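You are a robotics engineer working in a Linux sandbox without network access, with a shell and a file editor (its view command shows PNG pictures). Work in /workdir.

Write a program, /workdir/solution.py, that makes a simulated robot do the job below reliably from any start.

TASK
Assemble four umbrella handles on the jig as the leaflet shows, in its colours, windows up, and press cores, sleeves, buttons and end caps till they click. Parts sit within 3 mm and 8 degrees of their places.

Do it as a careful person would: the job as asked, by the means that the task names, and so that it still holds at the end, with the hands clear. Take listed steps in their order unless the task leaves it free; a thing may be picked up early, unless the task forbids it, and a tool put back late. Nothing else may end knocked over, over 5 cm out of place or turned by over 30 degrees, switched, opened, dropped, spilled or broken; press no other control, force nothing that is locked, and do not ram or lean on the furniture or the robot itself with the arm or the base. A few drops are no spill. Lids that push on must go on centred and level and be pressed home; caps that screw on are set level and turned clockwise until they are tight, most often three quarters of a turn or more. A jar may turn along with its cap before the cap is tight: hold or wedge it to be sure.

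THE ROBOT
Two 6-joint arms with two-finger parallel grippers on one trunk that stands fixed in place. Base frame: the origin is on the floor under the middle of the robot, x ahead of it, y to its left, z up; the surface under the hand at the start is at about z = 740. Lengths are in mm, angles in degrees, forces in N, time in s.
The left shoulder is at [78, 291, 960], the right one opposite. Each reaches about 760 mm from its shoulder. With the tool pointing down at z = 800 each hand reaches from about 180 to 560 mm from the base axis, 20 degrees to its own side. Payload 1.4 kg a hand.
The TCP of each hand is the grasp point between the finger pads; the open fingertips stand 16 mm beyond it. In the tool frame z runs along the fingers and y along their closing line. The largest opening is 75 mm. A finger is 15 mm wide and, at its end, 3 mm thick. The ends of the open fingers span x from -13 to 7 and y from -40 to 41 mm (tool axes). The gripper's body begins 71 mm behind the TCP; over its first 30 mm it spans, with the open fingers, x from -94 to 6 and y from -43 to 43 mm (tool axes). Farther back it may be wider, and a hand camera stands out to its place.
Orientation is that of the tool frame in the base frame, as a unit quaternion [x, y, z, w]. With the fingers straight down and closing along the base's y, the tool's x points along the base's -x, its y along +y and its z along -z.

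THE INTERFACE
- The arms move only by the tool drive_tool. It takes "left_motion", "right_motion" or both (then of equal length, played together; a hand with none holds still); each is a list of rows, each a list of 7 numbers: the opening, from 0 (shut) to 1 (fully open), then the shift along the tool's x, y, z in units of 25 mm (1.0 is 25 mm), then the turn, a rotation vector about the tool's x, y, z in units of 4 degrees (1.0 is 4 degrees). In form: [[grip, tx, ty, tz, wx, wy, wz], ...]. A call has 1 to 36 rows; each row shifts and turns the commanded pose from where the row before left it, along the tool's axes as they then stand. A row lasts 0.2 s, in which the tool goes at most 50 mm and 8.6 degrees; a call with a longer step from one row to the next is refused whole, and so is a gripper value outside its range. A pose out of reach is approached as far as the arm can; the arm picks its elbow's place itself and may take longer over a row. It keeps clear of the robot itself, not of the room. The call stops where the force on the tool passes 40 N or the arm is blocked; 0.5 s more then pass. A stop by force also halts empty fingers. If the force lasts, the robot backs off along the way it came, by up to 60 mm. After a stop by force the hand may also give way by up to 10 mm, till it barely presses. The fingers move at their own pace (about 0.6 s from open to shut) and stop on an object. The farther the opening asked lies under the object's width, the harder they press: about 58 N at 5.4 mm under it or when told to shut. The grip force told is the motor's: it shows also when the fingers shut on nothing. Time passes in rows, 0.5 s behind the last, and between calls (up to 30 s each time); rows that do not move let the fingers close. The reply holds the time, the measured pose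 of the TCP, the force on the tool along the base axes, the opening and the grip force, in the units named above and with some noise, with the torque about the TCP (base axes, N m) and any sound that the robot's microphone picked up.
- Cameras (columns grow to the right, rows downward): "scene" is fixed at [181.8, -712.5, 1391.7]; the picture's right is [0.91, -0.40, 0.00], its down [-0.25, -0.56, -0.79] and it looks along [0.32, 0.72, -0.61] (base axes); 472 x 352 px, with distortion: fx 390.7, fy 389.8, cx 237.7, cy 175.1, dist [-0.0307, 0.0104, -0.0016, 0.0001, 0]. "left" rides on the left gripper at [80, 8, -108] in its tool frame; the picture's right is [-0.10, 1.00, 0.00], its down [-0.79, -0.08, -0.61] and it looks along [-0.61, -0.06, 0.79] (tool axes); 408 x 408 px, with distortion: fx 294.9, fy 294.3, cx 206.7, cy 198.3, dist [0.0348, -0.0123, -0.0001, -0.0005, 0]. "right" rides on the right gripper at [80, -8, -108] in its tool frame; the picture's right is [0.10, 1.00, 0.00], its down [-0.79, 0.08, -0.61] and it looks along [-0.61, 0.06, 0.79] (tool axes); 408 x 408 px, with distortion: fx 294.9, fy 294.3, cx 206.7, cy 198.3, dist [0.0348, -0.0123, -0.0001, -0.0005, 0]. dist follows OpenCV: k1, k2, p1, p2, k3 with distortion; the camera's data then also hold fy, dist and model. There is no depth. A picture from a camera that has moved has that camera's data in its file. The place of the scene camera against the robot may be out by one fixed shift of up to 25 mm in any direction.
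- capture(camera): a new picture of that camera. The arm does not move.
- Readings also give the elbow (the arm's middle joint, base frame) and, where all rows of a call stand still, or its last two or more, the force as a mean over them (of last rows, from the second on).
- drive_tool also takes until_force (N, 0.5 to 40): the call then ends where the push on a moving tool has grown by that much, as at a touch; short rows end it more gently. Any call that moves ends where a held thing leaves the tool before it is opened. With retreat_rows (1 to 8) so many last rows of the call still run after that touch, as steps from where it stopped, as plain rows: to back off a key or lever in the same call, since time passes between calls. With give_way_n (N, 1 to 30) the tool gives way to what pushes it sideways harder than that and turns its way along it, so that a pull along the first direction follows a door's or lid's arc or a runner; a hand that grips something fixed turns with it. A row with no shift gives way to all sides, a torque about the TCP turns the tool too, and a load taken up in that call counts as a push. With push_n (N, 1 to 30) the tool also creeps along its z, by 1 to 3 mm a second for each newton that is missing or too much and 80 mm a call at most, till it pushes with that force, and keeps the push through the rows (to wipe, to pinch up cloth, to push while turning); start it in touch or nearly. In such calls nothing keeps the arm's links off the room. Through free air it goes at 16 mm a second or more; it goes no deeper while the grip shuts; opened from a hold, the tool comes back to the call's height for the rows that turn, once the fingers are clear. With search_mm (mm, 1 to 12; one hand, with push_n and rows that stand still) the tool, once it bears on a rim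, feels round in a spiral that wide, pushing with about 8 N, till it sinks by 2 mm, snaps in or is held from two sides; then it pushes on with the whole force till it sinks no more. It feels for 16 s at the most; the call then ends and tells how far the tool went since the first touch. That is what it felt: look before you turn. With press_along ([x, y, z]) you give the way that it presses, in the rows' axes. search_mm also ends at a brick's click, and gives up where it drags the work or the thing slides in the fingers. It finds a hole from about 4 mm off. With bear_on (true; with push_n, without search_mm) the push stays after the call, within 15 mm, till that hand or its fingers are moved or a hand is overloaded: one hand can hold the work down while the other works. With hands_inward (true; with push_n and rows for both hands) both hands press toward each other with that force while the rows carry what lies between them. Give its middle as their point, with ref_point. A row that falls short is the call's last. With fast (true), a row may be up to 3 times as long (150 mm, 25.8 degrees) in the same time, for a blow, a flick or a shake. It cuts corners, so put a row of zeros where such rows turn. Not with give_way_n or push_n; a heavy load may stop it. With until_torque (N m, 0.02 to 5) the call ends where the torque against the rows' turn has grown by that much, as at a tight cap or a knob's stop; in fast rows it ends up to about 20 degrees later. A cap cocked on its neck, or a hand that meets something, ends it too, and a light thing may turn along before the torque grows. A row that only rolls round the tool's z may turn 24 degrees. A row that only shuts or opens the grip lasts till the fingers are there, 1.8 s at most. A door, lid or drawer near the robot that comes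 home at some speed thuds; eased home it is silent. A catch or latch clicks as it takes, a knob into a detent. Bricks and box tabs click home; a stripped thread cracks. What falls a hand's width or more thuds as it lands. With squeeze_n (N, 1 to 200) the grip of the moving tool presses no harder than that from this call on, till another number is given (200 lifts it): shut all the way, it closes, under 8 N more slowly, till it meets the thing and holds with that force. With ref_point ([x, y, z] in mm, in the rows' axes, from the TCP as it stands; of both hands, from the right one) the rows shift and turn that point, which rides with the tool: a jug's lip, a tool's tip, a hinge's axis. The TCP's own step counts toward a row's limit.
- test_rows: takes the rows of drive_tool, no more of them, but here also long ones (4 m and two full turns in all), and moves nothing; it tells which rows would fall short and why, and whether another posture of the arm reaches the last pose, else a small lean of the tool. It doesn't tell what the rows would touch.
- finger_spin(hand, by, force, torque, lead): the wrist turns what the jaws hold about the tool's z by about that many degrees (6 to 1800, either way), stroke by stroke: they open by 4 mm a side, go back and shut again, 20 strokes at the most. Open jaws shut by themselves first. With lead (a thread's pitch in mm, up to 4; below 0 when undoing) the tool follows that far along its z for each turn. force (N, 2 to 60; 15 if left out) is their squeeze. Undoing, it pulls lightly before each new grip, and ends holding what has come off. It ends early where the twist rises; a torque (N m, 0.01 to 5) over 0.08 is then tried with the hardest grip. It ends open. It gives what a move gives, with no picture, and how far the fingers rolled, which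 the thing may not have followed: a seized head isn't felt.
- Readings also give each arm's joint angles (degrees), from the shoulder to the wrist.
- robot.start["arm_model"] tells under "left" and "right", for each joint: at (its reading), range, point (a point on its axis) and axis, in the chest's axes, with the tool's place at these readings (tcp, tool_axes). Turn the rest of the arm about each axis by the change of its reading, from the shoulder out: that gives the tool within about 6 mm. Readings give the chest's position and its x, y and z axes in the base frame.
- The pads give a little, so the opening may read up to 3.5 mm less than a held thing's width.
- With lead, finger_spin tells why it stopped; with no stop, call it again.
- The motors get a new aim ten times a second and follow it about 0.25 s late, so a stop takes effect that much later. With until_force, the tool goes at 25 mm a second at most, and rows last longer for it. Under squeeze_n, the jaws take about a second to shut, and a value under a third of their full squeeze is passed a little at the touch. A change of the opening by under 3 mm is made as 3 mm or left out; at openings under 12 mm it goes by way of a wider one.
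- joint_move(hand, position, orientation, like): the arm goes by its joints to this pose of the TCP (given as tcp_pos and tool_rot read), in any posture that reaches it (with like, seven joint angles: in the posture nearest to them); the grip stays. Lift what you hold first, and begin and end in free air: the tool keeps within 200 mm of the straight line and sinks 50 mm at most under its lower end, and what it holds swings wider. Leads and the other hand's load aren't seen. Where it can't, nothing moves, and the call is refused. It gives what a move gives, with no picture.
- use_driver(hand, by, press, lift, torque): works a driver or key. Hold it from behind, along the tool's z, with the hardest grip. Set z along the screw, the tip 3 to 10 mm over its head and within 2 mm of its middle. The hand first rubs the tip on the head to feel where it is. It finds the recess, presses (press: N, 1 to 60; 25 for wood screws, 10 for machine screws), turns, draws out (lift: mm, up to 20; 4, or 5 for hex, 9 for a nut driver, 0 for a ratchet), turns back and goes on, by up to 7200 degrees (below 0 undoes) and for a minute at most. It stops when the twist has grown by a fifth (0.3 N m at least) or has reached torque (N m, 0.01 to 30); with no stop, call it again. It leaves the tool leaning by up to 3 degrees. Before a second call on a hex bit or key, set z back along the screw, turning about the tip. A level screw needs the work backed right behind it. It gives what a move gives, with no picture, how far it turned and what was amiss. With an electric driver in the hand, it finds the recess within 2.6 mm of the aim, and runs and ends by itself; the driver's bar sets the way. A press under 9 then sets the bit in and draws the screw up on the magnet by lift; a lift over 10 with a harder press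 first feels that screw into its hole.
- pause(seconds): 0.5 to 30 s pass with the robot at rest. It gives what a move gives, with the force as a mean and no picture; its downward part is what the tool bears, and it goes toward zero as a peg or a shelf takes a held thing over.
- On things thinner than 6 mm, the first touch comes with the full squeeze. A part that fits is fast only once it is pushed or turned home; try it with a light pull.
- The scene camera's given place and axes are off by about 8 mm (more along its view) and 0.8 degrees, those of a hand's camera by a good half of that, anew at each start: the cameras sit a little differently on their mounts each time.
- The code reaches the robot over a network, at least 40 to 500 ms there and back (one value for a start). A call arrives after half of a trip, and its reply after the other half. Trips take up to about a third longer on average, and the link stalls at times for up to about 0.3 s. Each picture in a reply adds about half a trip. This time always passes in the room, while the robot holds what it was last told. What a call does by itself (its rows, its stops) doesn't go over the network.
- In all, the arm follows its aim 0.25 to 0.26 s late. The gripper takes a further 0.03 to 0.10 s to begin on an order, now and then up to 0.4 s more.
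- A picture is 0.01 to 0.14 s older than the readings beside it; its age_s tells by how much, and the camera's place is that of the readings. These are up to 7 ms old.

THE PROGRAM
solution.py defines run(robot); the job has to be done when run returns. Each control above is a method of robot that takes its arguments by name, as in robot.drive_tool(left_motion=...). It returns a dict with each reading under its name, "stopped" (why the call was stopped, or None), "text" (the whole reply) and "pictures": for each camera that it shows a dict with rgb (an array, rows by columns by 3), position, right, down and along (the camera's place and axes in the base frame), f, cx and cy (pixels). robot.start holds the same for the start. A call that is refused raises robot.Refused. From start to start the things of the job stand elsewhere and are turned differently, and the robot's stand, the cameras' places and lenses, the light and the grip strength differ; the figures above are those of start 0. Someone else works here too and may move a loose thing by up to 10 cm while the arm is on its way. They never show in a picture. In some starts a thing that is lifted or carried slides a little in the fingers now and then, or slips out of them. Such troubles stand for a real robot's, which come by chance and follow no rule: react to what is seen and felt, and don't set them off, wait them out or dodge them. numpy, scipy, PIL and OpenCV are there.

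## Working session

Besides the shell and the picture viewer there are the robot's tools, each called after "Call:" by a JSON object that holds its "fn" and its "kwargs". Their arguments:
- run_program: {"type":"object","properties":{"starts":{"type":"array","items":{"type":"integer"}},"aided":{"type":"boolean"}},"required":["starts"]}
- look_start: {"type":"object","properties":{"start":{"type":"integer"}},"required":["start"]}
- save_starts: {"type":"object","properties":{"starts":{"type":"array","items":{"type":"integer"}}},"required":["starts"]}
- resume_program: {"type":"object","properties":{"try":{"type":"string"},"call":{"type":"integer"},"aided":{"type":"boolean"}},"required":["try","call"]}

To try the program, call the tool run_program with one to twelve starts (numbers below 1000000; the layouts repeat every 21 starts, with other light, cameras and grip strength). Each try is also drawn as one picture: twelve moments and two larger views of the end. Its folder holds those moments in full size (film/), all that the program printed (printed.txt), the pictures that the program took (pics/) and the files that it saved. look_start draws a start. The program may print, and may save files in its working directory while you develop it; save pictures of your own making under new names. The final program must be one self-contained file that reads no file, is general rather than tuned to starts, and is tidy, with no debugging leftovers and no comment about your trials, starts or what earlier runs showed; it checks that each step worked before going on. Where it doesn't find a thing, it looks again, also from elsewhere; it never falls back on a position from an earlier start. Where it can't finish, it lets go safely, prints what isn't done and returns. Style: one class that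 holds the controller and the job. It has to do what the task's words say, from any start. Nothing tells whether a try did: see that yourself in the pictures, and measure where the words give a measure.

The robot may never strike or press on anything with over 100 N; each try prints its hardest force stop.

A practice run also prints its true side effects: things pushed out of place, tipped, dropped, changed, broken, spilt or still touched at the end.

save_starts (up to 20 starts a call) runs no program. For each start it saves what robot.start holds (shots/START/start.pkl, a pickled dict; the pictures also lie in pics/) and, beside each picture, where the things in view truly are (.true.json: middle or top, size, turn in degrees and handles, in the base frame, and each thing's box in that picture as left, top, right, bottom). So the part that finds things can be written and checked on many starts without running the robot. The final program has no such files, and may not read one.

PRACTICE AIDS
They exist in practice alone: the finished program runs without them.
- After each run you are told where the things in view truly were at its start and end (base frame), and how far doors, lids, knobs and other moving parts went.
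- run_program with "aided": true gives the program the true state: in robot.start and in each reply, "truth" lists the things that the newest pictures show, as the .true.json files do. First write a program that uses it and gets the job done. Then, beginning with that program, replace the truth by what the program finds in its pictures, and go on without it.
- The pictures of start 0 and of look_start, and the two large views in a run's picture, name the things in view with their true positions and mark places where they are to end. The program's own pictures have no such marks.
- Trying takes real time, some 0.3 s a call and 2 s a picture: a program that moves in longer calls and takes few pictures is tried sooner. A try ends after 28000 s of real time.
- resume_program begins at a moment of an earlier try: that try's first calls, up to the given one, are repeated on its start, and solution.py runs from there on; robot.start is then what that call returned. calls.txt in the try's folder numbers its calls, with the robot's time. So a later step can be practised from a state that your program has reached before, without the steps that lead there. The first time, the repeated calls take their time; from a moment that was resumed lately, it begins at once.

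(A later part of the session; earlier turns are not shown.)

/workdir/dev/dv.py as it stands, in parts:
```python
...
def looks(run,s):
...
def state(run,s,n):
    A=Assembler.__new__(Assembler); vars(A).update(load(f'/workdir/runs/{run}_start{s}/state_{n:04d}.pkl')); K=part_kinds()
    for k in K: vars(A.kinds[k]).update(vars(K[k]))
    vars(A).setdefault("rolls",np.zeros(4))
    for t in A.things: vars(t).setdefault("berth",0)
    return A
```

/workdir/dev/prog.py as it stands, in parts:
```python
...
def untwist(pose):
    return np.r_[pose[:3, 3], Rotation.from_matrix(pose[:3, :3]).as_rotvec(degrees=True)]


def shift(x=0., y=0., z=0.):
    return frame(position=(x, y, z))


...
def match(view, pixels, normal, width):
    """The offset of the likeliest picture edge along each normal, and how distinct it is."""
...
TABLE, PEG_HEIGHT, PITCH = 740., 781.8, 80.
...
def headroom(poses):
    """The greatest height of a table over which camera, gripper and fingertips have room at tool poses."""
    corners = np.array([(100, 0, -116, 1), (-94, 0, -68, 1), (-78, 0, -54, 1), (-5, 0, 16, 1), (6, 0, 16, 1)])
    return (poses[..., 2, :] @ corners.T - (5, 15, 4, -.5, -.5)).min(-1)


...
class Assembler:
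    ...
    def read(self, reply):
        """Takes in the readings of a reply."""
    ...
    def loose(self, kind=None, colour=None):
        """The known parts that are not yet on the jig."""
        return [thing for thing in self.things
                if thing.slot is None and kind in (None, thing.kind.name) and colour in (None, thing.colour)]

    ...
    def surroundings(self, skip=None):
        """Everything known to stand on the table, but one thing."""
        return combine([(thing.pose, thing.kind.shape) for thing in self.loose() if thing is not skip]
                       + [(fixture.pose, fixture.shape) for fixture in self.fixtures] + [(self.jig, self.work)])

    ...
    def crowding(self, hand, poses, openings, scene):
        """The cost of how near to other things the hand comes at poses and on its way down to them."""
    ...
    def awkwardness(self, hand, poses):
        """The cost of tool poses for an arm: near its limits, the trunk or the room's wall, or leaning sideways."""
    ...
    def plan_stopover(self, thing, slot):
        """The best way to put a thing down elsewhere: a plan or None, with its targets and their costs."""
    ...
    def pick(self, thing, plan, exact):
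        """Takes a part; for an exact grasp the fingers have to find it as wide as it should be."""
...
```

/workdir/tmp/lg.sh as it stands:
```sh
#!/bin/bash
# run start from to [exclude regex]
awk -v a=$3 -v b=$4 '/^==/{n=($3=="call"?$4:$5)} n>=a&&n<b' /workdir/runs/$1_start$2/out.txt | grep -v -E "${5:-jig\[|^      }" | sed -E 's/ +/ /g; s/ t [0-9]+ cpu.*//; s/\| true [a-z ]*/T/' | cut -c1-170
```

```bash
cd /workdir; cat > tmp/pb2.py <<'E'
import re,glob,collections,numpy as np
res=[]
def vec(s): return np.array([float(x) for x in s.split()])
for f in sorted(glob.glob('runs/0[4-7]*_start*/out.txt')):
    if int(f[5:8])<48: continue
    L=open(f).read().split('\n'); pick=None
    for i,l in enumerate(L):
        p=re.match(r'\s+pick\[\d+\] (\w+) .*tool \[(.*)\]',l)
        if p: pick=(p[1],re.findall(r'open [\d.]+ \[(.*?)\]',l)[0])
        m=re.match(r'\s+press\[(\d+)\] (\w+) of ([\d.]+) \[(.*)\]',l)
        if m and 'nudge (4, ' in ''.join(L[i-3:i]) and 'poke' in ''.join(L[i-4:i]):
            blk=L[i-7:i]
            pk=[b for b in blk if 'poke' in b][-1]
            t=re.findall(r'tilt (\d+)',pk)
            if not t or int(t[0])>10 or not pick: continue
            v=re.findall(r'\[(.*?)\]',pk)
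            res.append((pick[0],round(vec(v[1])[0]),round(vec(v[1])[1]),m[2],vec(v[0]),vec(m[4]),vec(pick[1])[3:],f[5:-8]))
res.sort(key=lambda r:(r[0],round(r[1]/50),r[2]))
np.set_printoptions(precision=1,suppress=True)
for r in res:
    if np.linalg.norm(r[4][:2])>1.7 or np.linalg.norm(r[5][:2])>2.5: print(*r)
print(len(res),np.std([r[4] for r in res],0),np.mean([r[4] for r in res],0))
E
python tmp/pb2.py
```

```text
left 445 30 True [ 2.1 -1.   1.4] [ 0.2  0.6 -2.8] [  0. -10.   0.] 048_start216
left 445 30 True [-2.1  1.1  1.5] [-0.1 -0.8 -1.2] [  0. -10.   0.] 057_start50021
left 445 30 True [ 2.  -2.6  1.4] [ 1.   0.2 -2.6] [  0. -10.   0.] 065_start636
left 445 30 True [ 3.3 -2.   1. ] [ 0.5 -1.5 -2. ] [  0. -10.   0.] 065_start650
left 445 30 True [ 3.1 -1.8 -0.2] [ 0.3 -0.8 -1. ] [  0. -10.   0.] 072_start1059
left 444 59 True [ 2.4 -2.4  1.6] [-0.2 -1.7 -2.3] [  0. -10.   0.] 065_start633
left 445 79 True [ 2.  -1.1  0.9] [-0.5 -2.4 -2.3] [  0. -10.   0.] 057_start50008
left 444 79 True [ 3.6 -2.2  0.1] [ 0.1  0.5 -1.6] [  0. -10.   0.] 065_start637
left 444 80 True [ 2.1 -0.9  0.6] [ 0.   0.  -1.5] [  0. -10.   0.] 048_start217
left 444 109 True [ 2.6 -1.   0.7] [ 1.4 -0.  -1.3] [  0. -10.   0.] 065_start643
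left 445 110 True [ 2.5 -1.1  1.2] [ 1.   1.5 -1.1] [  0. -10.   0.] 057_start50010
left 445 110 True [ 2.4 -0.8  1.6] [ 0.7 -1.1 -2.4] [  0. -10.   0.] 065_start636
left 445 110 True [ 2.  -0.3  0.3] [ 0.  -0.4 -1.7] [  0. -10.   0.] 072_start1059
left 444 140 True [ 3.4 -1.4  1.3] [ 1.4  0.5 -2.3] [  0. -10.   0.] 048_start213
left 444 140 True [ 1.5 -1.1  1.8] [ 0.8 -0.4 -2.5] [  0. -10.   0.] 065_start633
left 444 159 True [ 2.  -0.5  0.8] [-1.3 -2.9 -1.8] [  0. -20.   0.] 057_start50008
left 445 190 True [ 5.4 -2.3  1. ] [-0.1 -0.6 -1.4] [  0. -10.   0.] 057_start50010
left 445 190 True [ 2.  -0.7  0.9] [ 0.7 -1.2 -1.5] [  0. -10.   0.] 057_start50021
left 445 190 True [ 1.9 -0.7  1.3] [ 0.7  0.4 -2.6] [  0. -10.   0.] 065_start636
left 445 190 True [ 3.3 -1.   0.1] [ 0.4 -0.8 -1.4] [  0. -10.   0.] 065_start639
left 445 191 True [ 2.9 -1.3 -0.3] [ 2.  -0.5 -1.5] [ 0. -5.  0.] 072_start1059
left 444 239 True [ 2.4 -1.   0.4] [ 0.  -0.4 -1.8] [  0. -10.   0.] 057_start50008
left 444 239 True [ 2.4 -0.3  0.7] [-1.2 -2.1 -1.5] [  0. -15.   0.] 072_start1057
left 444 240 True [2.4 0.8 0.5] [ 0.2 -1.9 -1.9] [  0. -10.   0.] 048_start217
left 494 60 True [ 1.9 -0.  -0.2] [-0.7 -0.3 -1.3] [  0. -35.   0.] 048_start222
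left 494 60 True [ 3.6 -2.5  0.9] [ 1.3 -1.4  0.9] [  0. -10.   0.] 071_start844
left 495 60 True [ 1.6 -3.   0. ] [-1.3 -2.4 -0.7] [  0. -10.   0.] 072_start1058
left 495 60 True [ 0.8 -1.6 -0.2] [-1.4 -1.3 -0.6] [  0. -10.   0.] 072_start1062
left 494 60 True [ 3.9 -2.4  1.1] [-0.3 -0.7 -2.1] [  0. -10.   0.] 072_start1066
left 494 61 True [2.4 0.  1.9] [ 0.1 -1.1 -0.4] [  0. -15.   0.] 071_start845
left 496 79 True [-2.2 -0.8  0.4] [ 0.6  2.  -1. ] [  0. -10.   0.] 072_start1052
left 495 79 True [ 1.9 -0.5  0.9] [ 1.2 -1.5 -2. ] [  0. -10.   0.] 072_start1065
left 494 80 True [ 3.7 -2.6  2.1] [ 0.3 -0.6 -3. ] [  0. -10.   0.] 048_start211
left 495 80 True [ 2.3 -1.1  0.5] [ 0.3 -1.2 -1.3] [  0. -10.   0.] 048_start225
left 494 80 True [-0.6 -3.1  0.6] [-0.5 -1.  -1.6] [  0. -10.   0.] 065_start631
left 494 80 True [-0.3 -2.3  1.3] [ 0.1 -0.7 -1.6] [  0. -10.   0.] 071_start859
left 495 81 True [ 2.6 -0.   0.8] [ 1.3 -0.4 -1.4] [  0. -10.   0.] 065_start645
left 494 110 True [ 2.4 -1.8  0.4] [ 1.4 -2.4 -2.1] [  0. -10.   0.] 048_start220
left 494 110 True [ 1.6 -2.1  0.6] [-0.6 -0.4 -1.6] [  0. -35.   0.] 065_start640
left 495 110 True [ 1.6 -0.7  0.4] [ 0.4 -1.6 -1.9] [  0. -10.   0.] 072_start1050
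left 495 111 True [-2.8  1.4  0.2] [-0.   0.8 -1.2] [  0. -10.   0.] 070_start648
left 495 111 True [ 1.7 -2.5 -0.3] [ 0.7 -1.6 -1.2] [  0. -10.   0.] 072_start1064
left 494 139 True [ 3.  -2.5  1.6] [ 0.1  0.6 -2.1] [  0. -10.   0.] 071_start845
left 495 140 True [ 2.8 -1.5 -0.3] [ 1.7  1.  -1.3] [  0. -10.   0.] 048_start222
left 494 140 True [ 3.2 -0.7  1.7] [ 0.7  0.2 -2.1] [  0. -10.   0.] 048_start226
left 494 140 True [ 2.7 -0.2  1. ] [ 1.6  0.3 -2.1] [  0. -10.   0.] 071_start844
left 495 140 True [ 1.4 -2.1 -0.1] [ 0.5  0.2 -1. ] [  0. -10.   0.] 072_start1058
left 494 141 True [ 0.7 -0.6  0.5] [-0.5 -2.5 -1.8] [  0. -10.   0.] 048_start227
left 494 141 True [ 1.7 -0.7  1.5] [ 0.9 -0.5 -2. ] [  0. -10.   0.] 072_start1066
left 494 159 True [ 2.  -0.6  1.8] [ 0.4 -0.6 -2.7] [  0. -10.   0.] 048_start229
left 494 160 True [ 3.7 -0.9  2.2] [ 1.4 -0.5 -2. ] [  0. -10.   0.] 048_start211
left 495 160 True [ 1.1 -1.8  1.6] [ 0.4 -0.8 -1.9] [  0. -10.   0.] 048_start225
left 494 160 True [ 1.5 -0.9  1. ] [-14.5 -49.  -60.2] [  0. -10.   0.] 072_start1051
left 496 160 True [ 2.3 -1.3 -0.6] [ 1.1  0.9 -0.8] [  0. -10.   0.] 072_start1052
left 495 190 True [ 3.1 -1.4 -0. ] [ 0.2 -0.8 -1.8] [  0. -10.   0.] 072_start1050
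left 496 191 True [ 3.2 -1.4  0.3] [-0.4 -0.6 -1.8] [  0. -10.   0.] 057_start50019
left 496 191 True [ 3.3 -1.8  0.5] [ 1.8 -0.8 -1.5] [  0. -10.   0.] 071_start858
left 495 191 True [ 3.  -0.2  0.2] [ 0.6  0.6 -1.6] [  0. -10.   0.] 072_start1064
left 495 239 True [-1.9  0.5  0.6] [-0.5 -0.7 -1.4] [  0. -10.   0.] 072_start1065
left 495 240 True [ 3.6 -0.2  0.7] [ 0.6  0.4 -1.8] [  0. -10.   0.] 048_start225
left 494 240 True [ 4.4 -0.9  1.4] [ 2.2 -1.8 -2.5] [  0. -10.   0.] 065_start631
left 494 240 True [1.  0.5 1. ] [-0.1 -2.7 -2.1] [  0. -10.   0.] 071_start859
left 494 240 True [ 4.4 -0.8  1.2] [ 1.4 -0.5 -2.6] [  0. -10.   0.] 072_start1051
left 496 240 True [ 2.  -0.1 -0.4] [ 0.5 -0.8 -1.1] [  0. -10.   0.] 072_start1052
left 494 241 True [ 2.8 -0.4  0.8] [ 0.4 -0.8 -1.8] [  0. -10.   0.] 065_start645
right 444 -100 True [3.2 1.2 0.7] [ 1.4 -0.7 -2. ] [  0. -10.   0.] 048_start213
right 445 -50 True [1.5 4.2 0.8] [ 3.3 -1.3  0.5] [  0. -10.   0.] 057_start50010
right 445 -50 True [2.4 2.1 0.4] [ 0.7 -1.1 -1.9] [ 0. -0.  0.] 065_start636
right 445 -49 True [2.4 2.6 0.9] [-0.   0.1 -2. ] [  0. -10.   0.] 072_start1059
right 444 -21 True [2.8 2.9 0.8] [-0.3 -0.4 -2.3] [  0. -10.   0.] 065_start633
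right 444 -20 True [1.1 2.4 0.9] [-0.5  1.1 -2.6] [  0. -10.   0.] 048_start213
right 445 -1 True [ 2.9  0.9 -0.5] [-0.1 -1.4 -0.6] [  0. -10.   0.] 057_start50008
right 444 29 True [1.6 1.7 0.8] [-0.5  0.9 -1.4] [  0. -15.   0.] 065_start643
right 494 -100 True [1.7 1.9 1.6] [-0.5  0.2 -2. ] [  0. -30.   0.] 048_start226
right 494 -100 True [4.5 1.7 0.9] [-0.1 -1.3 -1.5] [  0. -10.   0.] 071_start844
right 495 -100 True [2.8 1.  1.4] [-0.6  0.6 -2. ] [  0. -10.   0.] 072_start1058
right 494 -100 True [2.7 0.7 0.9] [-1.1  0.3 -1.9] [  0. -30.   0.] 072_start1066
right 495 -99 True [2.3 0.1 1.4] [ 0.9 -2.6 -2.3] [  0. -10.   0.] 048_start218
right 494 -99 True [-0.5  1.6  0.5] [-0.9 -2.4 -1.5] [  0. -30.   0.] 071_start845
right 494 -50 True [1.8 0.6 1.5] [-0.7 -0.3 -2.1] [  0. -10.   0.] 048_start220
right 494 -50 True [2.  2.  1.4] [ 0.1 -0.4 -2.4] [  0. -15.   0.] 065_start640
right 495 -50 True [ 2.8  1.7 -0.3] [1.  2.2 2.3] [  0. -15.   0.] 072_start1050
right 496 -49 True [3.7 2.5 0. ] [-0.9  0.6 -1.2] [  0. -10.   0.] 069_start648
right 494 -21 True [1.5 1.9 1.5] [-0.5  0.8 -2.1] [  0. -15.   0.] 072_start1062
right 494 -20 True [1.9 3.4 1.6] [-0.2 -0.3 -1.8] [  0. -15.   0.] 048_start226
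right 495 -20 True [2.8 2.3 1.7] [-0.1 -1.5 -2.5] [  0. -20.   0.] 065_start638
right 494 -20 True [0.8 1.8 1. ] [ 0.1 -1.7 -2.6] [  0. -15.   0.] 071_start844
right 494 -20 True [0.8 2.2 0.3] [-1.   0.1 -1.7] [  0. -15.   0.] 071_start845
right 494 -20 True [1.2 1.2 0.8] [-0.8 -0.8 -1.7] [  0. -15.   0.] 072_start1066
right 495 -19 True [ 2.   0.3 -0.5] [-1.3 -0.3 -1.4] [  0. -15.   0.] 048_start227
right 495 -19 True [3.2 2.5 1.2] [-0.1 -0.5 -1.9] [  0. -20.   0.] 072_start1058
right 494 -1 True [3.3 3.1 0.7] [ 0.1 -0.8 -1.7] [  0. -30.   0.] 048_start229
right 494 -1 True [3.2 1.8 1.6] [-0.5  0.3 -1.9] [  0. -30.   0.] 071_start859
right 495 0 True [ 1.8  1.  -0.1] [-2.1 -0.1 -1.4] [  0. -15.   0.] 065_start631
right 495 0 True [2.2 1.1 1.1] [-0.2 -1.2 -1.4] [  0. -20.   0.] 072_start1065
right 494 30 True [1.1 1.  2. ] [-3.  -0.5 -1.9] [  0. -25.   0.] 048_start220
right 494 30 True [1.8 0.  1.3] [-2.1 -1.4 -1.7] [  0. -25.   0.] 065_start640
right 495 30 True [1.5 0.6 1.7] [-0.4 -2.8 -2.6] [  0. -25.   0.] 072_start1050
right 496 31 True [1.7 3.  0.9] [-0.6 -1.2 -1. ] [  0. -20.   0.] 048_start228
right 495 31 True [ 1.1  1.3 -0.1] [-0.  -1.9 -1.4] [  0. -25.   0.] 057_start50019
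right 497 31 True [ 0.3  1.4 -0.4] [ 1.4 -3.2 -1. ] [  0. -30.   0.] 071_start858
right 495 31 True [0.2 1.  2.7] [-0.9 -3.  -2.9] [  0. -25.   0.] 072_start1064
right 495 60 True [2.6 2.1 1.9] [-1.8 -1.7 -2.4] [  0. -30.   0.] 065_start638
right 495 60 False [3.  2.6 2.2] [ 5.  -3.6 -7.8] [  0. -30.   0.] 072_start1058
right 494 60 True [ 0.1 -0.6  0.5] [-1.3 -2.7 -0.7] [  0. -25.   0.] 072_start1067
right 495 61 True [3.8 3.5 2.4] [ 1.2 -0.2 -2.6] [  0. -30.   0.] 048_start218
right 494 61 True [-0.5  2.   0.1] [-0.5 -2.  -1.4] [  0. -25.   0.] 048_start227
right 495 111 False [1.3 2.4 0.1] [ 4.1 -3.4 -4.7] [  0. -35.   0.] 048_start228
right 495 111 False [ 2.3  2.6 -1. ] [-0.9 -0.9 -1.8] [  0. -35.   0.] 048_start228
right 495 111 False [2.9 1.7 0.4] [ 6.5 -8.2 -7.3] [  0. -35.   0.] 057_start50019
right 495 111 False [ 4.9  6.2 -0.6] [ 0.  -0.7 -1.4] [  0. -35.   0.] 057_start50019
right 544 -51 True [1.1 2.4 0.4] [-0.1 -1.4 -1.7] [  0. -20.   0.] 072_start1061
right 544 -50 True [3.6 1.  0.3] [-0.7 -1.7 -1.9] [  0. -20.   0.] 065_start641
169 [1.5 1.5 0.7] [1.5 0.1 0.8]
```

```bash
cd /workdir; bash tmp/lg.sh 072 1061 890 1300 'jig\[|^      |settle|slide|nudge|grip\[|locate|floor|touch' | cut -c1-175 | head -90
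```

```text
== button 3 call 894
 inspect[894+4] yellow button (330 32 747) yaw 90 tilt 0 s0.92 -> (329 33 746) yaw 89 tilt 88 s0.92 | no truth near
 stage? yellow button (329 33 746) yaw 89 tilt 88 s0.92 direct None
 pick[898] left cost 4.8 w 16.3 open 30.3 [ 0. 14.1 5.1 -55.8 -55.8 -76.9] tool [ 1. 20. -1.]
 STAGED yellow button (389 59 744) yaw 60 tilt 0 s0.92 call 917
== button 3 call 917
 inspect[917+4] yellow button (389 59 744) yaw 60 tilt 0 s0.92 -> (392 58 745) yaw 64 tilt 85 s0.96 T(393 58 746) yaw 63.0 tilt 90
 stage? yellow button (392 58 745) yaw 64 tilt 85 s0.96 direct None
 pick[921] right cost 5.1 w 16.3 open 30.3 [ -0. -14.1 5.1 55.8 -55.8 76.9] tool [-31. 6. 151.]
 STAGED yellow button (307 63 746) yaw 45 tilt 0 s0.96 call 941
== button 3 call 941
 inspect[941+5] yellow button (307 63 746) yaw 45 tilt 0 s0.96 -> (307 62 744) yaw 50 tilt 3 s0.97 T(308 63 744) yaw 50.0 tilt 180
 pick[946] right cost 0.4 w 11.2 open 25.2 [ -1.9 0. 17.4 0. -20. 0. ] tool [ 6. -17. 49.]
 mount[963]
 entered[978] [0. 0.]
 poke [-0.83 -0.87 0.76] T(545 -49 805) yaw 1.0 tilt 166 at [543.8 -50.72 808.16]
 [997] REPLY stopped in row 1 (right hand): the force on the tool passed its limit at 62 N (the readings are from after the stop); the commanded pose is now the measured 
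 press[998] False of 42.0 [-1.62 -1.43 -1.55]
 poke [-0.87 0.99 -0.05] T(543 -50 803) yaw -4.0 tilt 180 at [543.82 -50.73 808.17]
 [1019] REPLY stopped in row 8 (right hand): the force on the tool passed its limit at 40 N (the readings are from after the stop); the commanded pose is now the measured
 press[1020] False of 42.0 [ 2.23 -0.47 -0.33]
 FIND BUTTON (542 -50 804) yaw 1 tilt 3 T(545 -49 803) yaw 0.0 tilt 180
 stage? yellow button (544 -51 803) yaw -0 tilt 180 s0.97 direct None
 pick[1023] right cost 10.1 w 16.3 open 30.3 [ 0. 5.1 -14.1 -117.6 -117.6 -18.6] tool [ 14. 14. -89.]
 STAGED yellow button (305 34 746) yaw -165 tilt 180 s0.97 call 1046
 BUTTON[981] True None
 MOUNTED button 3 clicks 11
== button 3 call 1046
 inspect[1046+7] yellow button (305 34 746) yaw -165 tilt 180 s0.97 -> (305 33 744) yaw -166 tilt 179 s0.93 T(305 33 744) yaw -165.0 tilt 180
 stage? yellow button (305 33 744) yaw -166 tilt 179 s0.93 direct None
 pick[1053] left cost 7.2 w 16.3 open 30.3 [ 0. 5.1 -14.1 -117.6 -117.6 -18.6] tool [ 11. 15. -75.]
 STAGED yellow button (304 34 747) yaw 14 tilt 180 s0.93 call 1073
== button 3 call 1073
 inspect[1073+4] yellow button (304 34 747) yaw 14 tilt 180 s0.93 -> (304 36 744) yaw 17 tilt 178 s0.89 | no truth near
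 stage? yellow button (304 36 744) yaw 17 tilt 178 s0.89 direct None
 pick[1077] left cost 8.2 w 16.3 open 30.3 [ 0. 5.1 -14.1 -117.6 -117.6 -18.6] tool [ 13. 15. -72.]
 STAGED yellow button (386 466 746) yaw -133 tilt 180 s0.89 call 1097
== button 3 call 1097
 inspect[1097+4] yellow button (386 466 746) yaw -133 tilt 180 s0.89 -> (385 464 744) yaw -136 tilt 177 s0.94 | no truth near
 stage? yellow button (385 464 744) yaw -136 tilt 177 s0.94 direct None
 pick[1101] left cost 8.7 w 16.3 open 30.3 [ 0. 5.1 -14.1 -117.6 -117.6 -18.6] tool [ 4. 17. -46.]
 STAGED yellow button (333 -76 745) yaw -61 tilt 180 s0.94 call 1119
== button 3 call 1119
 inspect[1119+4] yellow button (333 -76 745) yaw -61 tilt 180 s0.94 -> (335 -73 744) yaw -58 tilt 178 s0.95 | no truth near
 stage? yellow button (335 -73 744) yaw -58 tilt 178 s0.95 direct None
 pick[1123] left cost 7.2 w 16.3 open 30.3 [ 0. 5.1 -14.1 -117.6 -117.6 -18.6] tool [ 20. 7. -147.]
 STAGED yellow button (387 440 746) yaw 107 tilt 180 s0.95 call 1141
== button 3 call 1141
 inspect[1141+4] yellow button (387 440 746) yaw 107 tilt 180 s0.95 -> (388 441 744) yaw 107 tilt 179 s0.95 T(387 441 744) yaw 107.0 tilt 180
 stage? yellow button (388 441 744) yaw 107 tilt 179 s0.95 direct None
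 pick[1145] left cost 8.8 w 16.3 open 30.3 [ 0. 6. -14.2 -106.7 106.7 34.7] tool [ 6. -36. 16.]
 STAGED yellow button (390 86 744) yaw -118 tilt 180 s0.95 call 1163
== button 3 call 1163
 inspect[1163+4] yellow button (390 86 744) yaw -118 tilt 180 s0.95 -> (391 86 744) yaw -120 tilt 175 s0.95 T(391 87 744) yaw 62.0 tilt 180
 stage? yellow button (391 86 744) yaw -120 tilt 175 s0.95 direct None
 pick[1167] right cost 9.3 w 16.3 open 30.3 [ 0. 5.3 -14.2 -110.4 -110.4 -29.6] tool [-43. 15. 145.]
 STAGED yellow button (495 -451 745) yaw -45 tilt 180 s0.95 call 1189
== button 3 call 1189
 inspect[1189+4] yellow button (495 -451 745) yaw -45 tilt 180 s0.95 -> (494 -450 744) yaw -46 tilt 176 s0.96 T(494 -451 744) yaw 136.0 tilt 180
 stage? yellow button (494 -450 744) yaw -46 tilt 176 s0.96 direct None
 pick[1193] right cost 8.1 w 16.3 open 30.3 [ 0. 5.1 -14.1 -117.6 -117.6 -18.6] tool [ 16. 8. -136.]
 STAGED yellow button (384 -479 745) yaw 30 tilt 90 s0.96 call 1213
== button 3 call 1213
 inspect[1213+4] yellow button (384 -479 745) yaw 30 tilt 90 s0.96 -> (383 -478 746) yaw 29 tilt 93 s0.90 T(382 -479 746) yaw -152.0 tilt 90
 stage? yellow button (383 -478 746) yaw 29 tilt 93 s0.90 direct None
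 pick[1217] right cost 4.8 w 16.3 open 30.3 [ 0. 14.1 5.1 -55.8 -55.8 -76.9] tool [ 11. 19. -60.]
 STAGED yellow button (336 -455 744) yaw 135 tilt 1 s0.90 call 1236
== button 3 call 1236
 inspect[1236+4] yellow button (336 -455 744) yaw 135 tilt 1 s0.90 -> (335 -454 744) yaw 136 tilt 2 s1.00 T(334 -454 744) yaw -47.0 tilt 0
 pick[1240] right cost 0.5 w 11.2 open 25.2 [ -1.9 0. 17.4 0. -20. 0. ] tool [ -7. -17. -44.]
 mount[1251]
 entered[1271] [0. 0.]
 poke [1.11 2.39 0.39] T(545 -50 804) yaw -1.0 tilt 0 at [543.82 -50.63 808.12]
 [1284] REPLY heard: snap
 press[1285] True of 42.0 [-0.08 -1.43 -1.68]
 BUTTON[1274] True 3
 MOUNTED button 3 clicks 12
== cap 0 call 1297
 inspect[1297+5] white cap (516 495 770) yaw -5 tilt 1 s0.86 -> (515 495 769) yaw -5 tilt 1 s0.80 | no truth near
 pick[1302] left cost 0.7 w 40.0 open 54.0 [ -7.8 -0.5 2.8 9.5 -41.9 -3.7] tool [ -2. -43. -5.]
 mount[1313]
 entered[1334] [ 0. -0.25]
 [1339] REPLY heard: snap
 press[1340] True of 24.4 [ 0.87 -1.36 0.32]
 MOUNTED cap 0 clicks 13
```

```bash
cd /workdir; cat src/i_job.py; grep -n "def stopovers" -A75 src/g_plan.py
```

```text
    # ------------------------------------------------------------------------------ the job

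    def shift_aside(self, thing, slot, direct=None):
        """Moves a thing to the bare table, unless taking it straight to the jig is easier; tells whether it did."""
        plan, targets, extra = self.plan_stopover(thing, slot)
        if direct and (plan is None or direct.cost < plan.cost + 4 + 5 * thing.moves):
            return False
        x, y, _ = apply(inv(self.jig), thing.pose[:3, 3])
        cramped = -135 < x < 60 and abs(y) < 175 and not thing.kind.keyed and not in_handle(thing)
        if cramped and (plan is None or plan.cost > 14 and thing.kind.round or plan.cost > 26 and x > 17):
            self.drag_out(thing, 24 if x > 8 else -45)
        elif plan is None:
            raise RuntimeError('no hand can take the ' + thing.kind.name)
        else:
            self.pick(thing, plan, False)
            self.put_down(plan.hand, targets, extra)
            thing.moves += 1
        return True

    def give_back(self, hand):
        """Draws the held part out of its mate and puts it down; if it is gone, notes where to look for it."""
        arm = self.arms[hand]
        thing, slot = arm.held, min(range(4), key=lambda slot: norm(self.offset(hand, slot)[1]))
        left, aside = self.offset(hand, slot)
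        at_seat = -10 < left < thing.kind.clear and norm(aside) < 35
        if self.set_fingers(hand, 0) < 4:
            pose, arm.held = self.tool(hand) @ arm.grip, None
            thing.pose = pose if at_seat else fallen(pose)
            if not thing.kind.round and norm(aside) < 35:
                thing.pose = frame(pose[:3, :3], self.seat(thing.kind, slot)[:3, 3])
        else:
            way_out = self.axes(thing.kind)[0] * at_seat * (left - thing.kind.clear)
            with suppress(RuntimeError):
                self.move(hand, [shift(*way_out) @ self.tool(hand)], .2)
            if at_seat and thing.kind.upset:
                arm.grip, thing.pose = arm.grip @ turn('z', 180), thing.pose @ turn('z', 180)
            self.put_down(hand, *self.stopovers(thing, slot)[0])
        thing.kind.upset = thing.kind.name == 'cap'

    def recover(self):
        """Empties both hands and lifts them clear."""
        for hand, arm in self.arms.items():
            if arm.held:
                self.give_back(hand)
            self.lift_clear(hand)

    def release(self):
        """Lowers what a hand holds onto whatever is below it, and lets go of it there."""
        for hand, arm in self.arms.items():
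            if arm.held:
                with suppress(*self.troubles):
                    self.move(hand, [shift(z=TABLE - self.lowest(hand, self.tool(hand))) @ self.tool(hand)], FEELING)
                with suppress(*self.troubles):
                    self.let_go(hand)

    def persist(self, step, tries):
        """Repeats a step till it reports that it is done, recovering after each trouble; tells whether it got done."""
        for _ in range(tries):
            try:
                if step():
                    return True
            except self.troubles as trouble:
                print('Trying again:', trouble)
                for remedy in (self.recover, self.recover, self.recover, self.release):
                    with suppress(*self.troubles):
                        remedy()
                        break
        return False

    def complete(self):
        """Whether every part is on the jig or known to lie somewhere."""
        return not any(self.wanted(kind, colour) for kind in self.kinds.values() for colour in kind.colours)

    def find_all(self):
        """Surveys the table and looks closely at doubtful finds; tells whether nothing is missing."""
        self.survey()
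        for thing in self.loose():
            if thing.score < .6:
                self.inspect(thing)
        return self.complete()

    def clear_jig(self):
        """Moves away the catches and buttons that the handles would cover or screen."""
        for thing in self.loose('catch') + self.loose('button'):
            if self.in_the_way(thing.pose[:3, 3]):
                if not self.inspect(thing):
                    self.find_all()
                    return False
                if self.in_the_way(thing.pose[:3, 3]):
                    nearest = np.argmin(np.abs(PEGS - apply(inv(self.jig), thing.pose[:3, 3])[1]))
                    self.shift_aside(thing, nearest if thing.kind.name == 'catch' else BUTTONS.index(thing.colour))
        return not any(self.in_the_way(thing.pose[:3, 3]) for thing in self.loose('catch') + self.loose('button'))

    def fitted(self, kind, slot):
        return any(thing.kind is kind and thing.slot == slot for thing in self.things)

    def fit_part(self, kind, slot):
        """One go at getting a part onto the jig; tells whether it is there."""
        if self.fitted(kind, slot):
            return True
        target = self.seat(kind, slot, kind.short)[None]
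        for thing in self.loose(kind.name, kind.colours[slot]):
            if not kind.round and norm((thing.pose - target[0])[:3, 3]) < 30:
                self.revisit(thing, slot)
                return self.fitted(kind, slot)
        if not self.loose(kind.name, kind.colours[slot]):
            self.survey()

        def effort(thing):
            plan = self.plan(thing, kind.fitting, target)
            return plan.cost if plan else 50 + norm((thing.pose - target[0])[:3, 3])

        things, obstacles = self.loose(kind.name, kind.colours[slot]), self.obstacles(kind, slot, 2)
        thing = min([thing for thing in things if among(thing, obstacles)] or things, key=effort, default=None)
        obstacle = next((other for other in obstacles if other is not thing), None)
        if obstacle:
            obstacle.berth = kind.clear
            if self.inspect(obstacle):
                self.shift_aside(obstacle, obstacle.kind.colours.index(obstacle.colour))
        elif thing and self.inspect(thing):
            leans = kind.leaning and abs(thing.pose[2, 2]) < .96
            plan = None if leans else self.plan(thing, kind.fitting, target)
            if plan and plan.cost < 4 or not self.shift_aside(thing, slot, plan):
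                self.pick(thing, plan, True)
                self.mount(plan.hand, slot)
        return self.fitted(kind, slot)

    def fit_all(self, kind, slots):
        """Fits a kind of part to some handles, first where nothing lies near its way; gives those that have got it."""
        waiting = list(slots)
        while waiting:
            slot = min(waiting, key=lambda slot: len(self.obstacles(kind, slot, 20)))
            waiting.remove(slot)
            self.persist(partial(self.fit_part, kind, slot), 24)
        return [slot for slot in slots if self.fitted(kind, slot)]

    def withdraw(self):
        """Takes both hands back to where they began, high over the table."""
        for hand in HANDS:
            self.park(hand)
        for hand, arm in self.arms.items():
            self.steer(hand, [arm.home], .5)
        return True

    def assemble(self):
        """Does each step of the leaflet for all four handles before the next, and says what is left undone."""
        self.persist(self.find_all, 5)
        slots = range(4) if self.things else []
        for kind in self.kinds.values():
            if kind.name in ('core', 'sleeve'):
                self.persist(self.clear_jig, 20)
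            slots = self.fit_all(kind, slots)
        self.persist(self.withdraw, 3)
        missing = [f'{kind.name} of handle {slot + 1}'
                   for kind in self.kinds.values() for slot in range(4) if not self.fitted(kind, slot)]
        print('Not done: ' + ', '.join(missing) if missing else 'All four handles are assembled.')


def run(robot):
    Assembler(robot).assemble()
153:    def stopovers(self, thing, slot):
154-        """Poses on the table for a thing, and the cost of going on from each: upright ones, then ones as it lies now.
155-
156-        A round part that has rolled is turned back by steps, and a button that lies upside down goes on its side first.
157-        """
158-        kind, places = thing.kind, self.free_places(thing)
159-        seat = self.seat(kind, slot, kind.short)
160-        poses, onward = self.shortlist(thing, places, kind.rests[0], kind.fitting, seat[None], np.zeros(1))
161-        targets = np.vstack([poses @ inv(kind.rests[0]) @ tilt for tilt in kind.tilts])
162-        extra = np.concatenate([onward] + [onward + 3] * (len(kind.tilts) - 1))
163-        rest = grounded(kind.shape, frame(thing.pose[:3, :3]))
164-        upright = max((rest @ symmetry)[2, 2] for symmetry in kind.grasps.symmetries[:thing.sides])
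165-        if kind.keyed and upright < .8:
166-            roll = np.degrees(np.arctan2(rest[2, 1], rest[2, 2]))
167-            return (poses @ turn('x', roll - 38 * np.sign(roll)), onward), None
168-        if kind.keyed or upright > .95:
169-            return (targets, extra), (poses @ turn('x', 180 * (rest[2, 2] < 0)), onward)
170-        if upright < -.9:
171-            side, tipped = (grounded(kind.shape, turn('x', angle)) for angle in (90, 110))
172-            targets, extra = self.shortlist(thing, places, side, kind.grasps, targets[::5], extra[::5])
173-            targets = targets @ inv(side) @ tipped
174-        poses, onward = self.shortlist(thing, places, rest, kind.grasps, targets[::5], extra[::5])
175-        return (np.vstack([targets, poses]), np.r_[extra, onward + 5]), (poses, onward + 5)
176-
177-    def plan_stopover(self, thing, slot):
178-        """The best way to put a thing down elsewhere: a plan or None, with its targets and their costs."""
179-        square, rough = self.stopovers(thing, slot)
180-        options = [(self.plan(thing, thing.kind.grasps, *square), *square)]
181-        if not thing.kind.round and not (options[0][0] and options[0][0].cost < rough[1].min() + 9):
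182-            turns = frame(thing.pose[:3, :3].T) @ LEANS @ twist(np.r_[0, 0, 0, self.chance.uniform(-3, 3, 3)])
183-            grasps = grasp_set(rough_grasps(thing.kind.shape, turns), [np.eye(4)])
184-            options.append((self.plan(thing, grasps, *rough), *rough))
185-        return min(options, key=lambda option: option[0].cost if option[0] else np.inf)
```

```bash
cd /workdir; cat tmp/v1.py | head -20; grep -n "^def " dev/dv.py; sed -n 1,152p src/g_plan.py
```

```text
import sys;sys.path.insert(0,'/workdir/dev')
from dv import *
def view(f):
    d=load(f); v=prepare(d['pic'],d['table']); v.pose=d['pose']; v.blockers=finger_shape(d['gap']).planes@d['camera']; return d,v
if __name__=='__main__':
    out,s,cols,size=sys.argv[1],float(sys.argv[2]),int(sys.argv[3]),int(sys.argv[4]); ims=[]
    for pat in sys.argv[5:]:
        for f in sorted(glob.glob(pat)):
            d,v=view(f); c=project(v.lens,apply(inv(d['camera']),(0,0,12)))
            ims.append(label(draw(v,[],s,crop=c,size=size),f.split('/')[1][4:]+' '+f.split('/')[-1][4:-4]))
    cv2.imwrite(out,grid(ims,cols))
6:def load(f): return pickle.load(open(f,'rb'))
7:def campose(p): return frame(Rotation.from_matrix(np.c_[p['right'],p['down'],p['along']]).as_matrix(),p['position'])
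9:def draw(v,items,s=2,gamma=True,crop=None,size=None):
21:def grid(ims,cols):
25:def label(im,t): cv2.putText(im,t,(3,13),0,.45,(0,0,0),3); cv2.putText(im,t,(3,13),0,.45,(0,255,255),1); return im
26:def shapefit(items,build,fixed=(),widths=(2,1.5,1,1,1),sd=1.,par=None):
50:def looks(run,s):
60:def lview(d):
64:def state(run,s,n):

    # ------------------------------------------------------------------------------ choosing grasps

    def seat(self, kind, slot, back=0.):
        """The pose of a part in its handle, or so far back along its way in."""
        return self.jig @ shift(y=PEGS[slot]) @ turn('x', self.rolls[slot]) @ shift(*(kind.seat - back * kind.way))

    def raised(self, hand, poses, *heights):
        """Tool poses on the way up from poses: square to the closing line, off the jig's wall, leaning for reach."""
        x, y, z = np.moveaxis(apply(inv(self.jig) @ shift(-8), poses[..., :3, 3]), -1, 0)
        side = np.sign(x) * ((np.abs(x) < 55) & (np.abs(y) < 180) & (z < -5))
        closing, back = poses[..., :3, 1], -poses[..., :3, 2]
        ways = np.multiply.outer(side, (.2, 0, 0)) + (0, 0, 1)
        ways -= closing * (closing * ways).sum(-1, keepdims=True)
        hinges = np.cross(unit((poses - base_of(hand))[..., :3, 3] * (1, 1, 0)), (0, 0, 1))

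        def lifted(height, lean):
            result = poses.copy()
            result[..., :3, :3] = Rotation.from_rotvec(hinges * lean * height / 800).as_matrix() @ poses[..., :3, :3]
            result[..., :3, 3] += height * ways / np.maximum(ways[..., 2:], .4)
            return result

        rooms = np.array([self.angles(hand, lifted(55, lean))[1] for lean in range(4)])
        straight = (rooms.max(0) < -1) | (side * back[..., 0] > .2)
        ways, leans = np.where(straight[..., None], back, ways), np.argmax(np.minimum(rooms, 8), 0) * ~straight
        return [lifted(height, leans[..., None]) for height in heights]

    def crowding(self, hand, poses, openings, scene):
        """The cost of how near to other things the hand comes at poses and on its way down to them."""
        skins, worst = hand_points(np.broadcast_to(openings, len(poses))), np.full(len(poses), 9.)
        for stage in self.raised(hand, poses, 0, 11, 24, 37, 50):
            free = worst >= -2
            if free.any():
                points = skins[free] @ np.swapaxes(stage[free, :3, :3], 1, 2) + stage[free, None, :3, 3]
                gaps = distance(points, scene) - np.minimum(.05 * (16 - SKIN[:, 2]), 5)
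                worst[free] = np.minimum(worst[free], gaps.min(1))
        return np.where(worst < -2, np.inf, .3 * np.maximum(0, 3.5 - worst) ** 2 + 6 * np.maximum(0, -worst))

    def awkwardness(self, hand, poses):
        """The cost of tool poses for an arm: near its limits, the trunk or the room's wall, or leaning sideways."""
        possible = (headroom(poses) >= TABLE) & (poses[..., 2, 2] < -.4) & (np.abs(poses[..., 2, 1]) < .62)
        costs, poses = np.full(possible.shape, np.inf), poses[possible]
        backed = [self.angles(hand, pose)[1] for pose in (poses, shift(z=45) @ poses, poses @ shift(z=-50))]
        room = np.minimum(backed[0], np.maximum(backed[1] + 4, backed[2] + 2))
        camera, body, wrist = poses @ (80, 0, -108, 1), poses @ (-38, 0, -53, 1), (poses @ (-44, 0, -240, 1))[:, :2]
        forearm = wrist + 135 * unit(wrist - base_of(hand)[:2, 3])
        gaps = [norm(np.maximum(centre[:, [0, 2]] - TRUNK_EDGE, 0), axis=1) - radius
                for centre, radius in ((camera, 29), (body, 77))]
        gaps += [self.jig[1, 3] + TABLE_SIDE + 8 - y for y in (forearm[:, 1], camera[:, 1] + 45, body[:, 1] + 75)]
        gap = np.min(gaps + [norm(camera[:, :2] - base_of(hand)[:2, 3], axis=1) - 100], axis=0)
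        cost = (np.maximum(14 - room, 0) / 8) ** 2 + (np.maximum(30 - gap, 0) / 10) ** 2 + (poses[:, 2, 1] / .33) ** 2
        costs[possible] = np.where((room < 1) | (gap < 8), np.inf, cost)
        return costs

    def distrust(self, poses):
        """The cost of tool poses that are like those of grasps which came to nothing."""
        misses = ((poses - failure)[:, :3] / (.4, .4, .4, 15) for failure in self.failures)
        return sum(8 * np.exp(-(miss ** 2).sum((1, 2))) for miss in misses)

    def blindness(self, hand, poses, place):
        """The cost of tool poses from which the jig's wall hides a place."""
        wall = self.work.planes[:1] @ inv(self.jig) @ shift(*place)
        return 2 * hidden((poses @ self.arms[hand].camera)[:, :3, 3] - place, wall, 0)

    def weakness(self, hand, kind, grasps, seat):
        """The cost of the fitting grasps with which the wrist could hardly press a tight part home."""
        if grasps is not kind.fitting or not kind.tightness:
            return np.zeros(len(grasps.costs))
        axes, postures = self.axes(kind), self.angles(hand, seat @ grasps.poses)[0]
        pushes = np.array([self.strongest(hand, joints, axes, .3) @ axes[0] for joints in postures])
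        return kind.tightness * np.maximum(0, 31 - pushes)

    def plan(self, thing, grasps, targets, extra=0.):
        """The cheapest of some grasps that takes a thing to one of the target poses, or None."""
        scene, best, limit = self.surroundings(thing), None, 60.
        for hand, symmetry in product(HANDS, grasps.symmetries[:thing.sides]):
            start = thing.pose @ symmetry
            poses = start @ grasps.poses
            costs = grasps.costs + self.awkwardness(hand, poses) + self.distrust(poses)
            costs += self.blindness(hand, poses, start[:3, 3]) + self.weakness(hand, thing.kind, grasps, targets[0])
            for batch in np.array_split(np.argsort(costs), len(costs) // 200 + 1):
                batch = batch[costs[batch] + np.min(extra) < limit]
                if not len(batch):
                    break
                crowding = np.array([self.crowding(hand, poses[batch], grasps.widths[batch] + play, scene)
                                     + (14 - play) / 5 for play in (14, 8)])
                for cost, narrow, number in sorted(zip(costs[batch] + crowding.min(0), crowding.argmin(0), batch)):
                    if cost + np.min(extra) >= limit:
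                        break
                    ends, width = targets @ grasps.poses[number], grasps.widths[number]
                    totals = cost + self.awkwardness(hand, ends) + extra
                    if totals.min() >= limit:
                        continue
                    rows = np.argsort(totals)[:3]
                    total = (totals[rows] + self.crowding(hand, shift(z=4) @ ends[rows], width + 8, scene)).min()
                    if total < limit:
                        limit = total - .1
                        best = Record(cost=total, hand=hand, symmetry=symmetry, start=start, width=width,
                                      grasp=grasps.poses[number], opening=width + 14 - 6 * narrow)
        return best

    def in_the_way(self, place, margin=0.):
        """Whether a place is where the handles will be, or behind them."""
        x, y, _ = apply(inv(self.jig), place)
        return -122 - margin < x < 140 and abs(y) < 160 + margin

    def obstacles(self, kind, slot, margin):
        """The round parts that lie within a margin of the way that a round part and the fingers take into a handle."""
        def gap(thing):
            x, y, _ = apply(inv(self.seat(kind, slot)) @ thing.pose, thing.kind.shape.edges[:, :3]).T
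            return np.max([x, -x - kind.clear - kind.nose, np.abs(y) - 30], axis=0).min()

        return [thing for thing in self.loose() if kind.round and thing.kind.round and gap(thing) < margin]

    def shortlist(self, thing, places, rest, grasps, goals, extra):
        """The best poses for a part that lies so at one of some places, with the cost of taking it on to a goal."""
        poses = np.array([shift(*place[:2], TABLE) @ turn('z', yaw) @ rest
                          for place in places for yaw in range(-180, 180, 15)])
        onward, luck = np.full(len(poses), 30.), self.chance.uniform(0, 2, len(poses))
        for hand in HANDS:
            costs, tools, widths = np.full(len(poses), 30.), poses.copy(), np.zeros(len(poses))
            own = grasps.costs + self.weakness(hand, thing.kind, grasps, goals[0])
            for symmetry in grasps.symmetries[:thing.sides or 4]:
                holds = rest @ symmetry @ grasps.poses
                steep = (holds[:, 2, 2] < -.62) & (np.abs(holds[:, 2, 1]) < .4)
                usable = np.flatnonzero(steep & (headroom(holds) > 1.5))
                ends = (self.awkwardness(hand, goals[:, None] @ grasps.poses[usable]) + extra[:, None]).min(0)
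                for cost, number in sorted(zip(own[usable] + ends, usable))[:6]:
                    if cost < costs.min() + 3:
                        starts = poses @ symmetry @ grasps.poses[number]
                        totals = cost + self.awkwardness(hand, starts)
                        better = totals < costs
                        costs[better], tools[better] = totals[better], starts[better]
                        widths[better] = grasps.widths[number]
            best = np.argsort(costs + luck)[:200]
            crowding = self.crowding(hand, tools[best], widths[best] + 14, self.surroundings(thing))
            onward[best] = np.minimum(onward[best], costs[best] + np.clip(crowding - crowding.min(initial=6), 0, 8))
        best = np.argsort(onward + luck)[:150]
        return poses[best], onward[best]

    def free_places(self, thing):
        """Places on the bare table that have room for a thing."""
        scene, need = self.surroundings(thing), 26 + .45 * np.sqrt(thing.kind.area[1])
        room = 3 * cv2.distanceTransform(np.pad(self.bare, 1), cv2.DIST_L2, 3)[1:-1, 1:-1]
        ring = need * np.vstack([arc(0, radius, count=12)[:, [1, 2, 0]] for radius in (.3, .65, 1)])
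        places = [place for place in CELLS[:150:9, ::9][room[:150:9, ::9] > .7 * need]
                  if place[1] < self.jig[1, 3] + TABLE_SIDE - 170 and distance(place + ring, scene).min() > 4
                  and not self.in_the_way(place, need - 15 + thing.berth)]
        if not places:
            raise RuntimeError('there is no room on the table')
        return places
```

```bash
cd /workdir; sed -n 50,75p dev/dv.py; grep -A12 -E "pick\[(1053|1077|1101|1193)\]" runs/072_start1061/out.txt | grep -E "grip\[|pick|settle"; cat > tmp/fl.py <<'E'
from v1 import *
np.set_printoptions(precision=1,suppress=True,linewidth=200)
run,st=sys.argv[1],int(sys.argv[2])
L=looks(run,st)
for n in map(int,sys.argv[3:]):
    s=state(run,st,n)
    g=[d for d in (L.values() if isinstance(L,dict) else L) if d['tag']=='grip' and d['n']>n][0]
    th=[t for t in s.loose('button') if t.sides==2][0]
    h=g['h']; a=s.arms[h]
    plan,targets,extra=s.plan_stopover(th,s.slot)
    print(n,'plan',plan.hand,round(plan.cost,1),'n',len(targets),'real',h,untwist(g['grip']@plan.grasp))
    for name,grip,hand in (('plan',inv(plan.grasp),plan.hand),('real',g['grip'],h)):
        poses=targets@inv(grip); costs=s.awkwardness(hand,poses)+extra
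        for lab,sel in (('flip',np.arange(150)),('asis',np.arange(150,300))):
            b=sel[np.argsort(costs[sel])[:5]]
            print('  ',name,lab,costs[b],s.crowding(hand,shift(z=1)@poses[b],g['gap']+9,s.surroundings(th)),'headroom',headroom(poses[b[0]])-TABLE,'zz',poses[b[0]][2,2].round(2))
E
python tmp/fl.py 072 1061 1046 1073 1097 1189
```

```text
def looks(run,s):
    L=[]
    with open(glob.glob(f'/workdir/runs/{run}_start{s}')[0]+'/looks.pkl','rb') as f:
        while True:
            try: L.append(pickle.load(f)); L[-1]['dir']=f'/workdir/runs/{run}_start{s}'
            except EOFError: break
    P=sorted([f[:-4] for f in glob.glob(L[0]['dir']+'/pics/*.png') if '/000_' not in f],key=lambda f:int(f.split('/')[-1].split('_')[0])); N=sorted({d['n'] for d in L}); P=P[len(P)-len(N):]
    M=dict(zip(N,P))
    for d in L: d['file']=M[d['n']]
    return L
def lview(d):
    b=d['file']; assert b.endswith(d['h']); p=json.load(open(b+'.json')); p['rgb']=cv2.imread(b+'.png')[:,:,::-1].copy()
    v=prepare(p,d['table']); v.pose=d['pose']; v.hand=d['h']; v.gap=d['gap']; v.joints=d['q']; v.command=d['c']; v.n=d['n']
    F=combine([(inv(d['camera']),finger_shape(d['gap']))]); v.blockers,v.free=F.planes,~cover(v,F.solids,3); return v
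def state(run,s,n):
    A=Assembler.__new__(Assembler); vars(A).update(load(f'/workdir/runs/{run}_start{s}/state_{n:04d}.pkl')); K=part_kinds()
    for k in K: vars(A.kinds[k]).update(vars(K[k]))
    vars(A).setdefault("rolls",np.zeros(4))
    for t in A.things: vars(t).setdefault("berth",0)
    return A
  pick[1053] left cost 7.2 w 16.3 open 30.3 [   0.     5.1  -14.1 -117.6 -117.6  -18.6] tool [ 11.  15. -75.]
   settle 0.87 in 4 
   grip[1067] gap 15.6 Q 0.68 [ 0.01  1.49 -1.22  0.51 -0.07 -0.23] 
   settle 0.52 in 0 
  pick[1077] left cost 8.2 w 16.3 open 30.3 [   0.     5.1  -14.1 -117.6 -117.6  -18.6] tool [ 13.  15. -72.]
   settle 0.89 in 2 
   grip[1089] gap 15.7 Q 0.70 [ 0.01  1.32 -1.1   0.73 -0.04 -0.12] 
   settle 0.40 in 1 
  pick[1101] left cost 8.7 w 16.3 open 30.3 [   0.     5.1  -14.1 -117.6 -117.6  -18.6] tool [  4.  17. -46.]
   settle 1.00 in 2 
   grip[1113] gap 15.6 Q 0.60 [ 0.   -0.54 -0.91  0.74  0.05  0.17] 
   settle 0.33 in 0 
  pick[1193] right cost 8.1 w 16.3 open 30.3 [   0.     5.1  -14.1 -117.6 -117.6  -18.6] tool [  16.    8. -136.]
   settle 0.93 in 3 
   grip[1206] gap 15.5 Q 0.61 [ 0.    0.92 -1.28  0.23 -0.04 -0.13] 
   settle 0.28 in 1 
1046 plan left 5.5 n 300 real left [ 0.1  0.  -1.2  0.1  1.4 -0.2]
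   plan flip [4.4 4.4 4.4 4.4 4.4] [0.5 inf 0.5 inf inf] headroom 1.8542682246729782 zz -0.62
   plan asis [10.4 10.4 10.4 10.4 10.4] [0.5 0.5 0.5 0.5 0.5] headroom 1.7193501017396784 zz -0.95
   real flip [inf inf inf inf inf] [1.9 1.9 1.9 1.9 1.9] headroom -0.7064223587142351 zz -0.6
   real asis [10.4 10.4 10.4 10.4 10.4] [1.9 1.9 1.9 1.9 1.9] headroom 0.5115146900049012 zz -0.96
1073 plan left 5.4 n 300 real left [-1.3  0.  -1.6  0.1  2.2 -0.1]
   plan flip [4.4 4.4 4.4 4.4 4.4] [inf inf 0.5 0.5 0.5] headroom 1.8542682246729782 zz -0.62
   plan asis [10.4 10.4 10.4 10.4 10.4] [0.5 0.5 0.5 0.5 0.5] headroom 1.7193582691414804 zz -0.95
   real flip [inf inf inf inf inf] [inf inf inf inf inf] headroom -4.422972385932098 zz -0.58
   real asis [10.4 10.4 10.4 10.4 10.4] [1.9 1.9 1.9 1.9 1.9] headroom 0.4968435217554088 zz -0.96
1097 plan left 5.4 n 300 real left [ 0.9 -0.  -0.  -0.1  2.8  0.1]
   plan flip [4.4 4.4 4.4 4.4 4.4] [0.5 0.5 inf inf 0.5] headroom 1.8542682246729782 zz -0.62
   plan asis [10.4 10.4 10.4 10.4 10.4] [0.5 0.5 0.5 0.5 0.5] headroom 1.7193844511228917 zz -0.95
   real flip [inf inf inf inf inf] [14.2 14.2 14.2  inf 14.2] headroom -3.098414620361609 zz -0.58
   real asis [10.4 10.4 10.4 10.4 10.4] [inf 0.7 0.7 0.7 0.7] headroom 1.4405677044146614 zz -0.96
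1189 plan right 6.3 n 300 real right [-0.6  0.  -0.9  0.1  0.5 -0.1]
   plan flip [4.4 4.4 4.4 4.5 4.5] [0.5 inf 0.5 0.5 0.5] headroom 1.8542682246729782 zz -0.62
   plan asis [10.4 10.5 10.5 10.5 10.5] [0.5 0.5 0.5 0.5 0.5] headroom 1.7199706902491698 zz -0.95
   real flip [4.4 4.4 4.4 4.5 4.5] [1.6 inf 1.6 1.6 1.6] headroom 0.8589584827598173 zz -0.61
   real asis [10.5 10.5 10.5 10.5 10.5] [1.2 1.2 1.2 1.2 1.2] headroom 1.0005092300772276 zz -0.95
```

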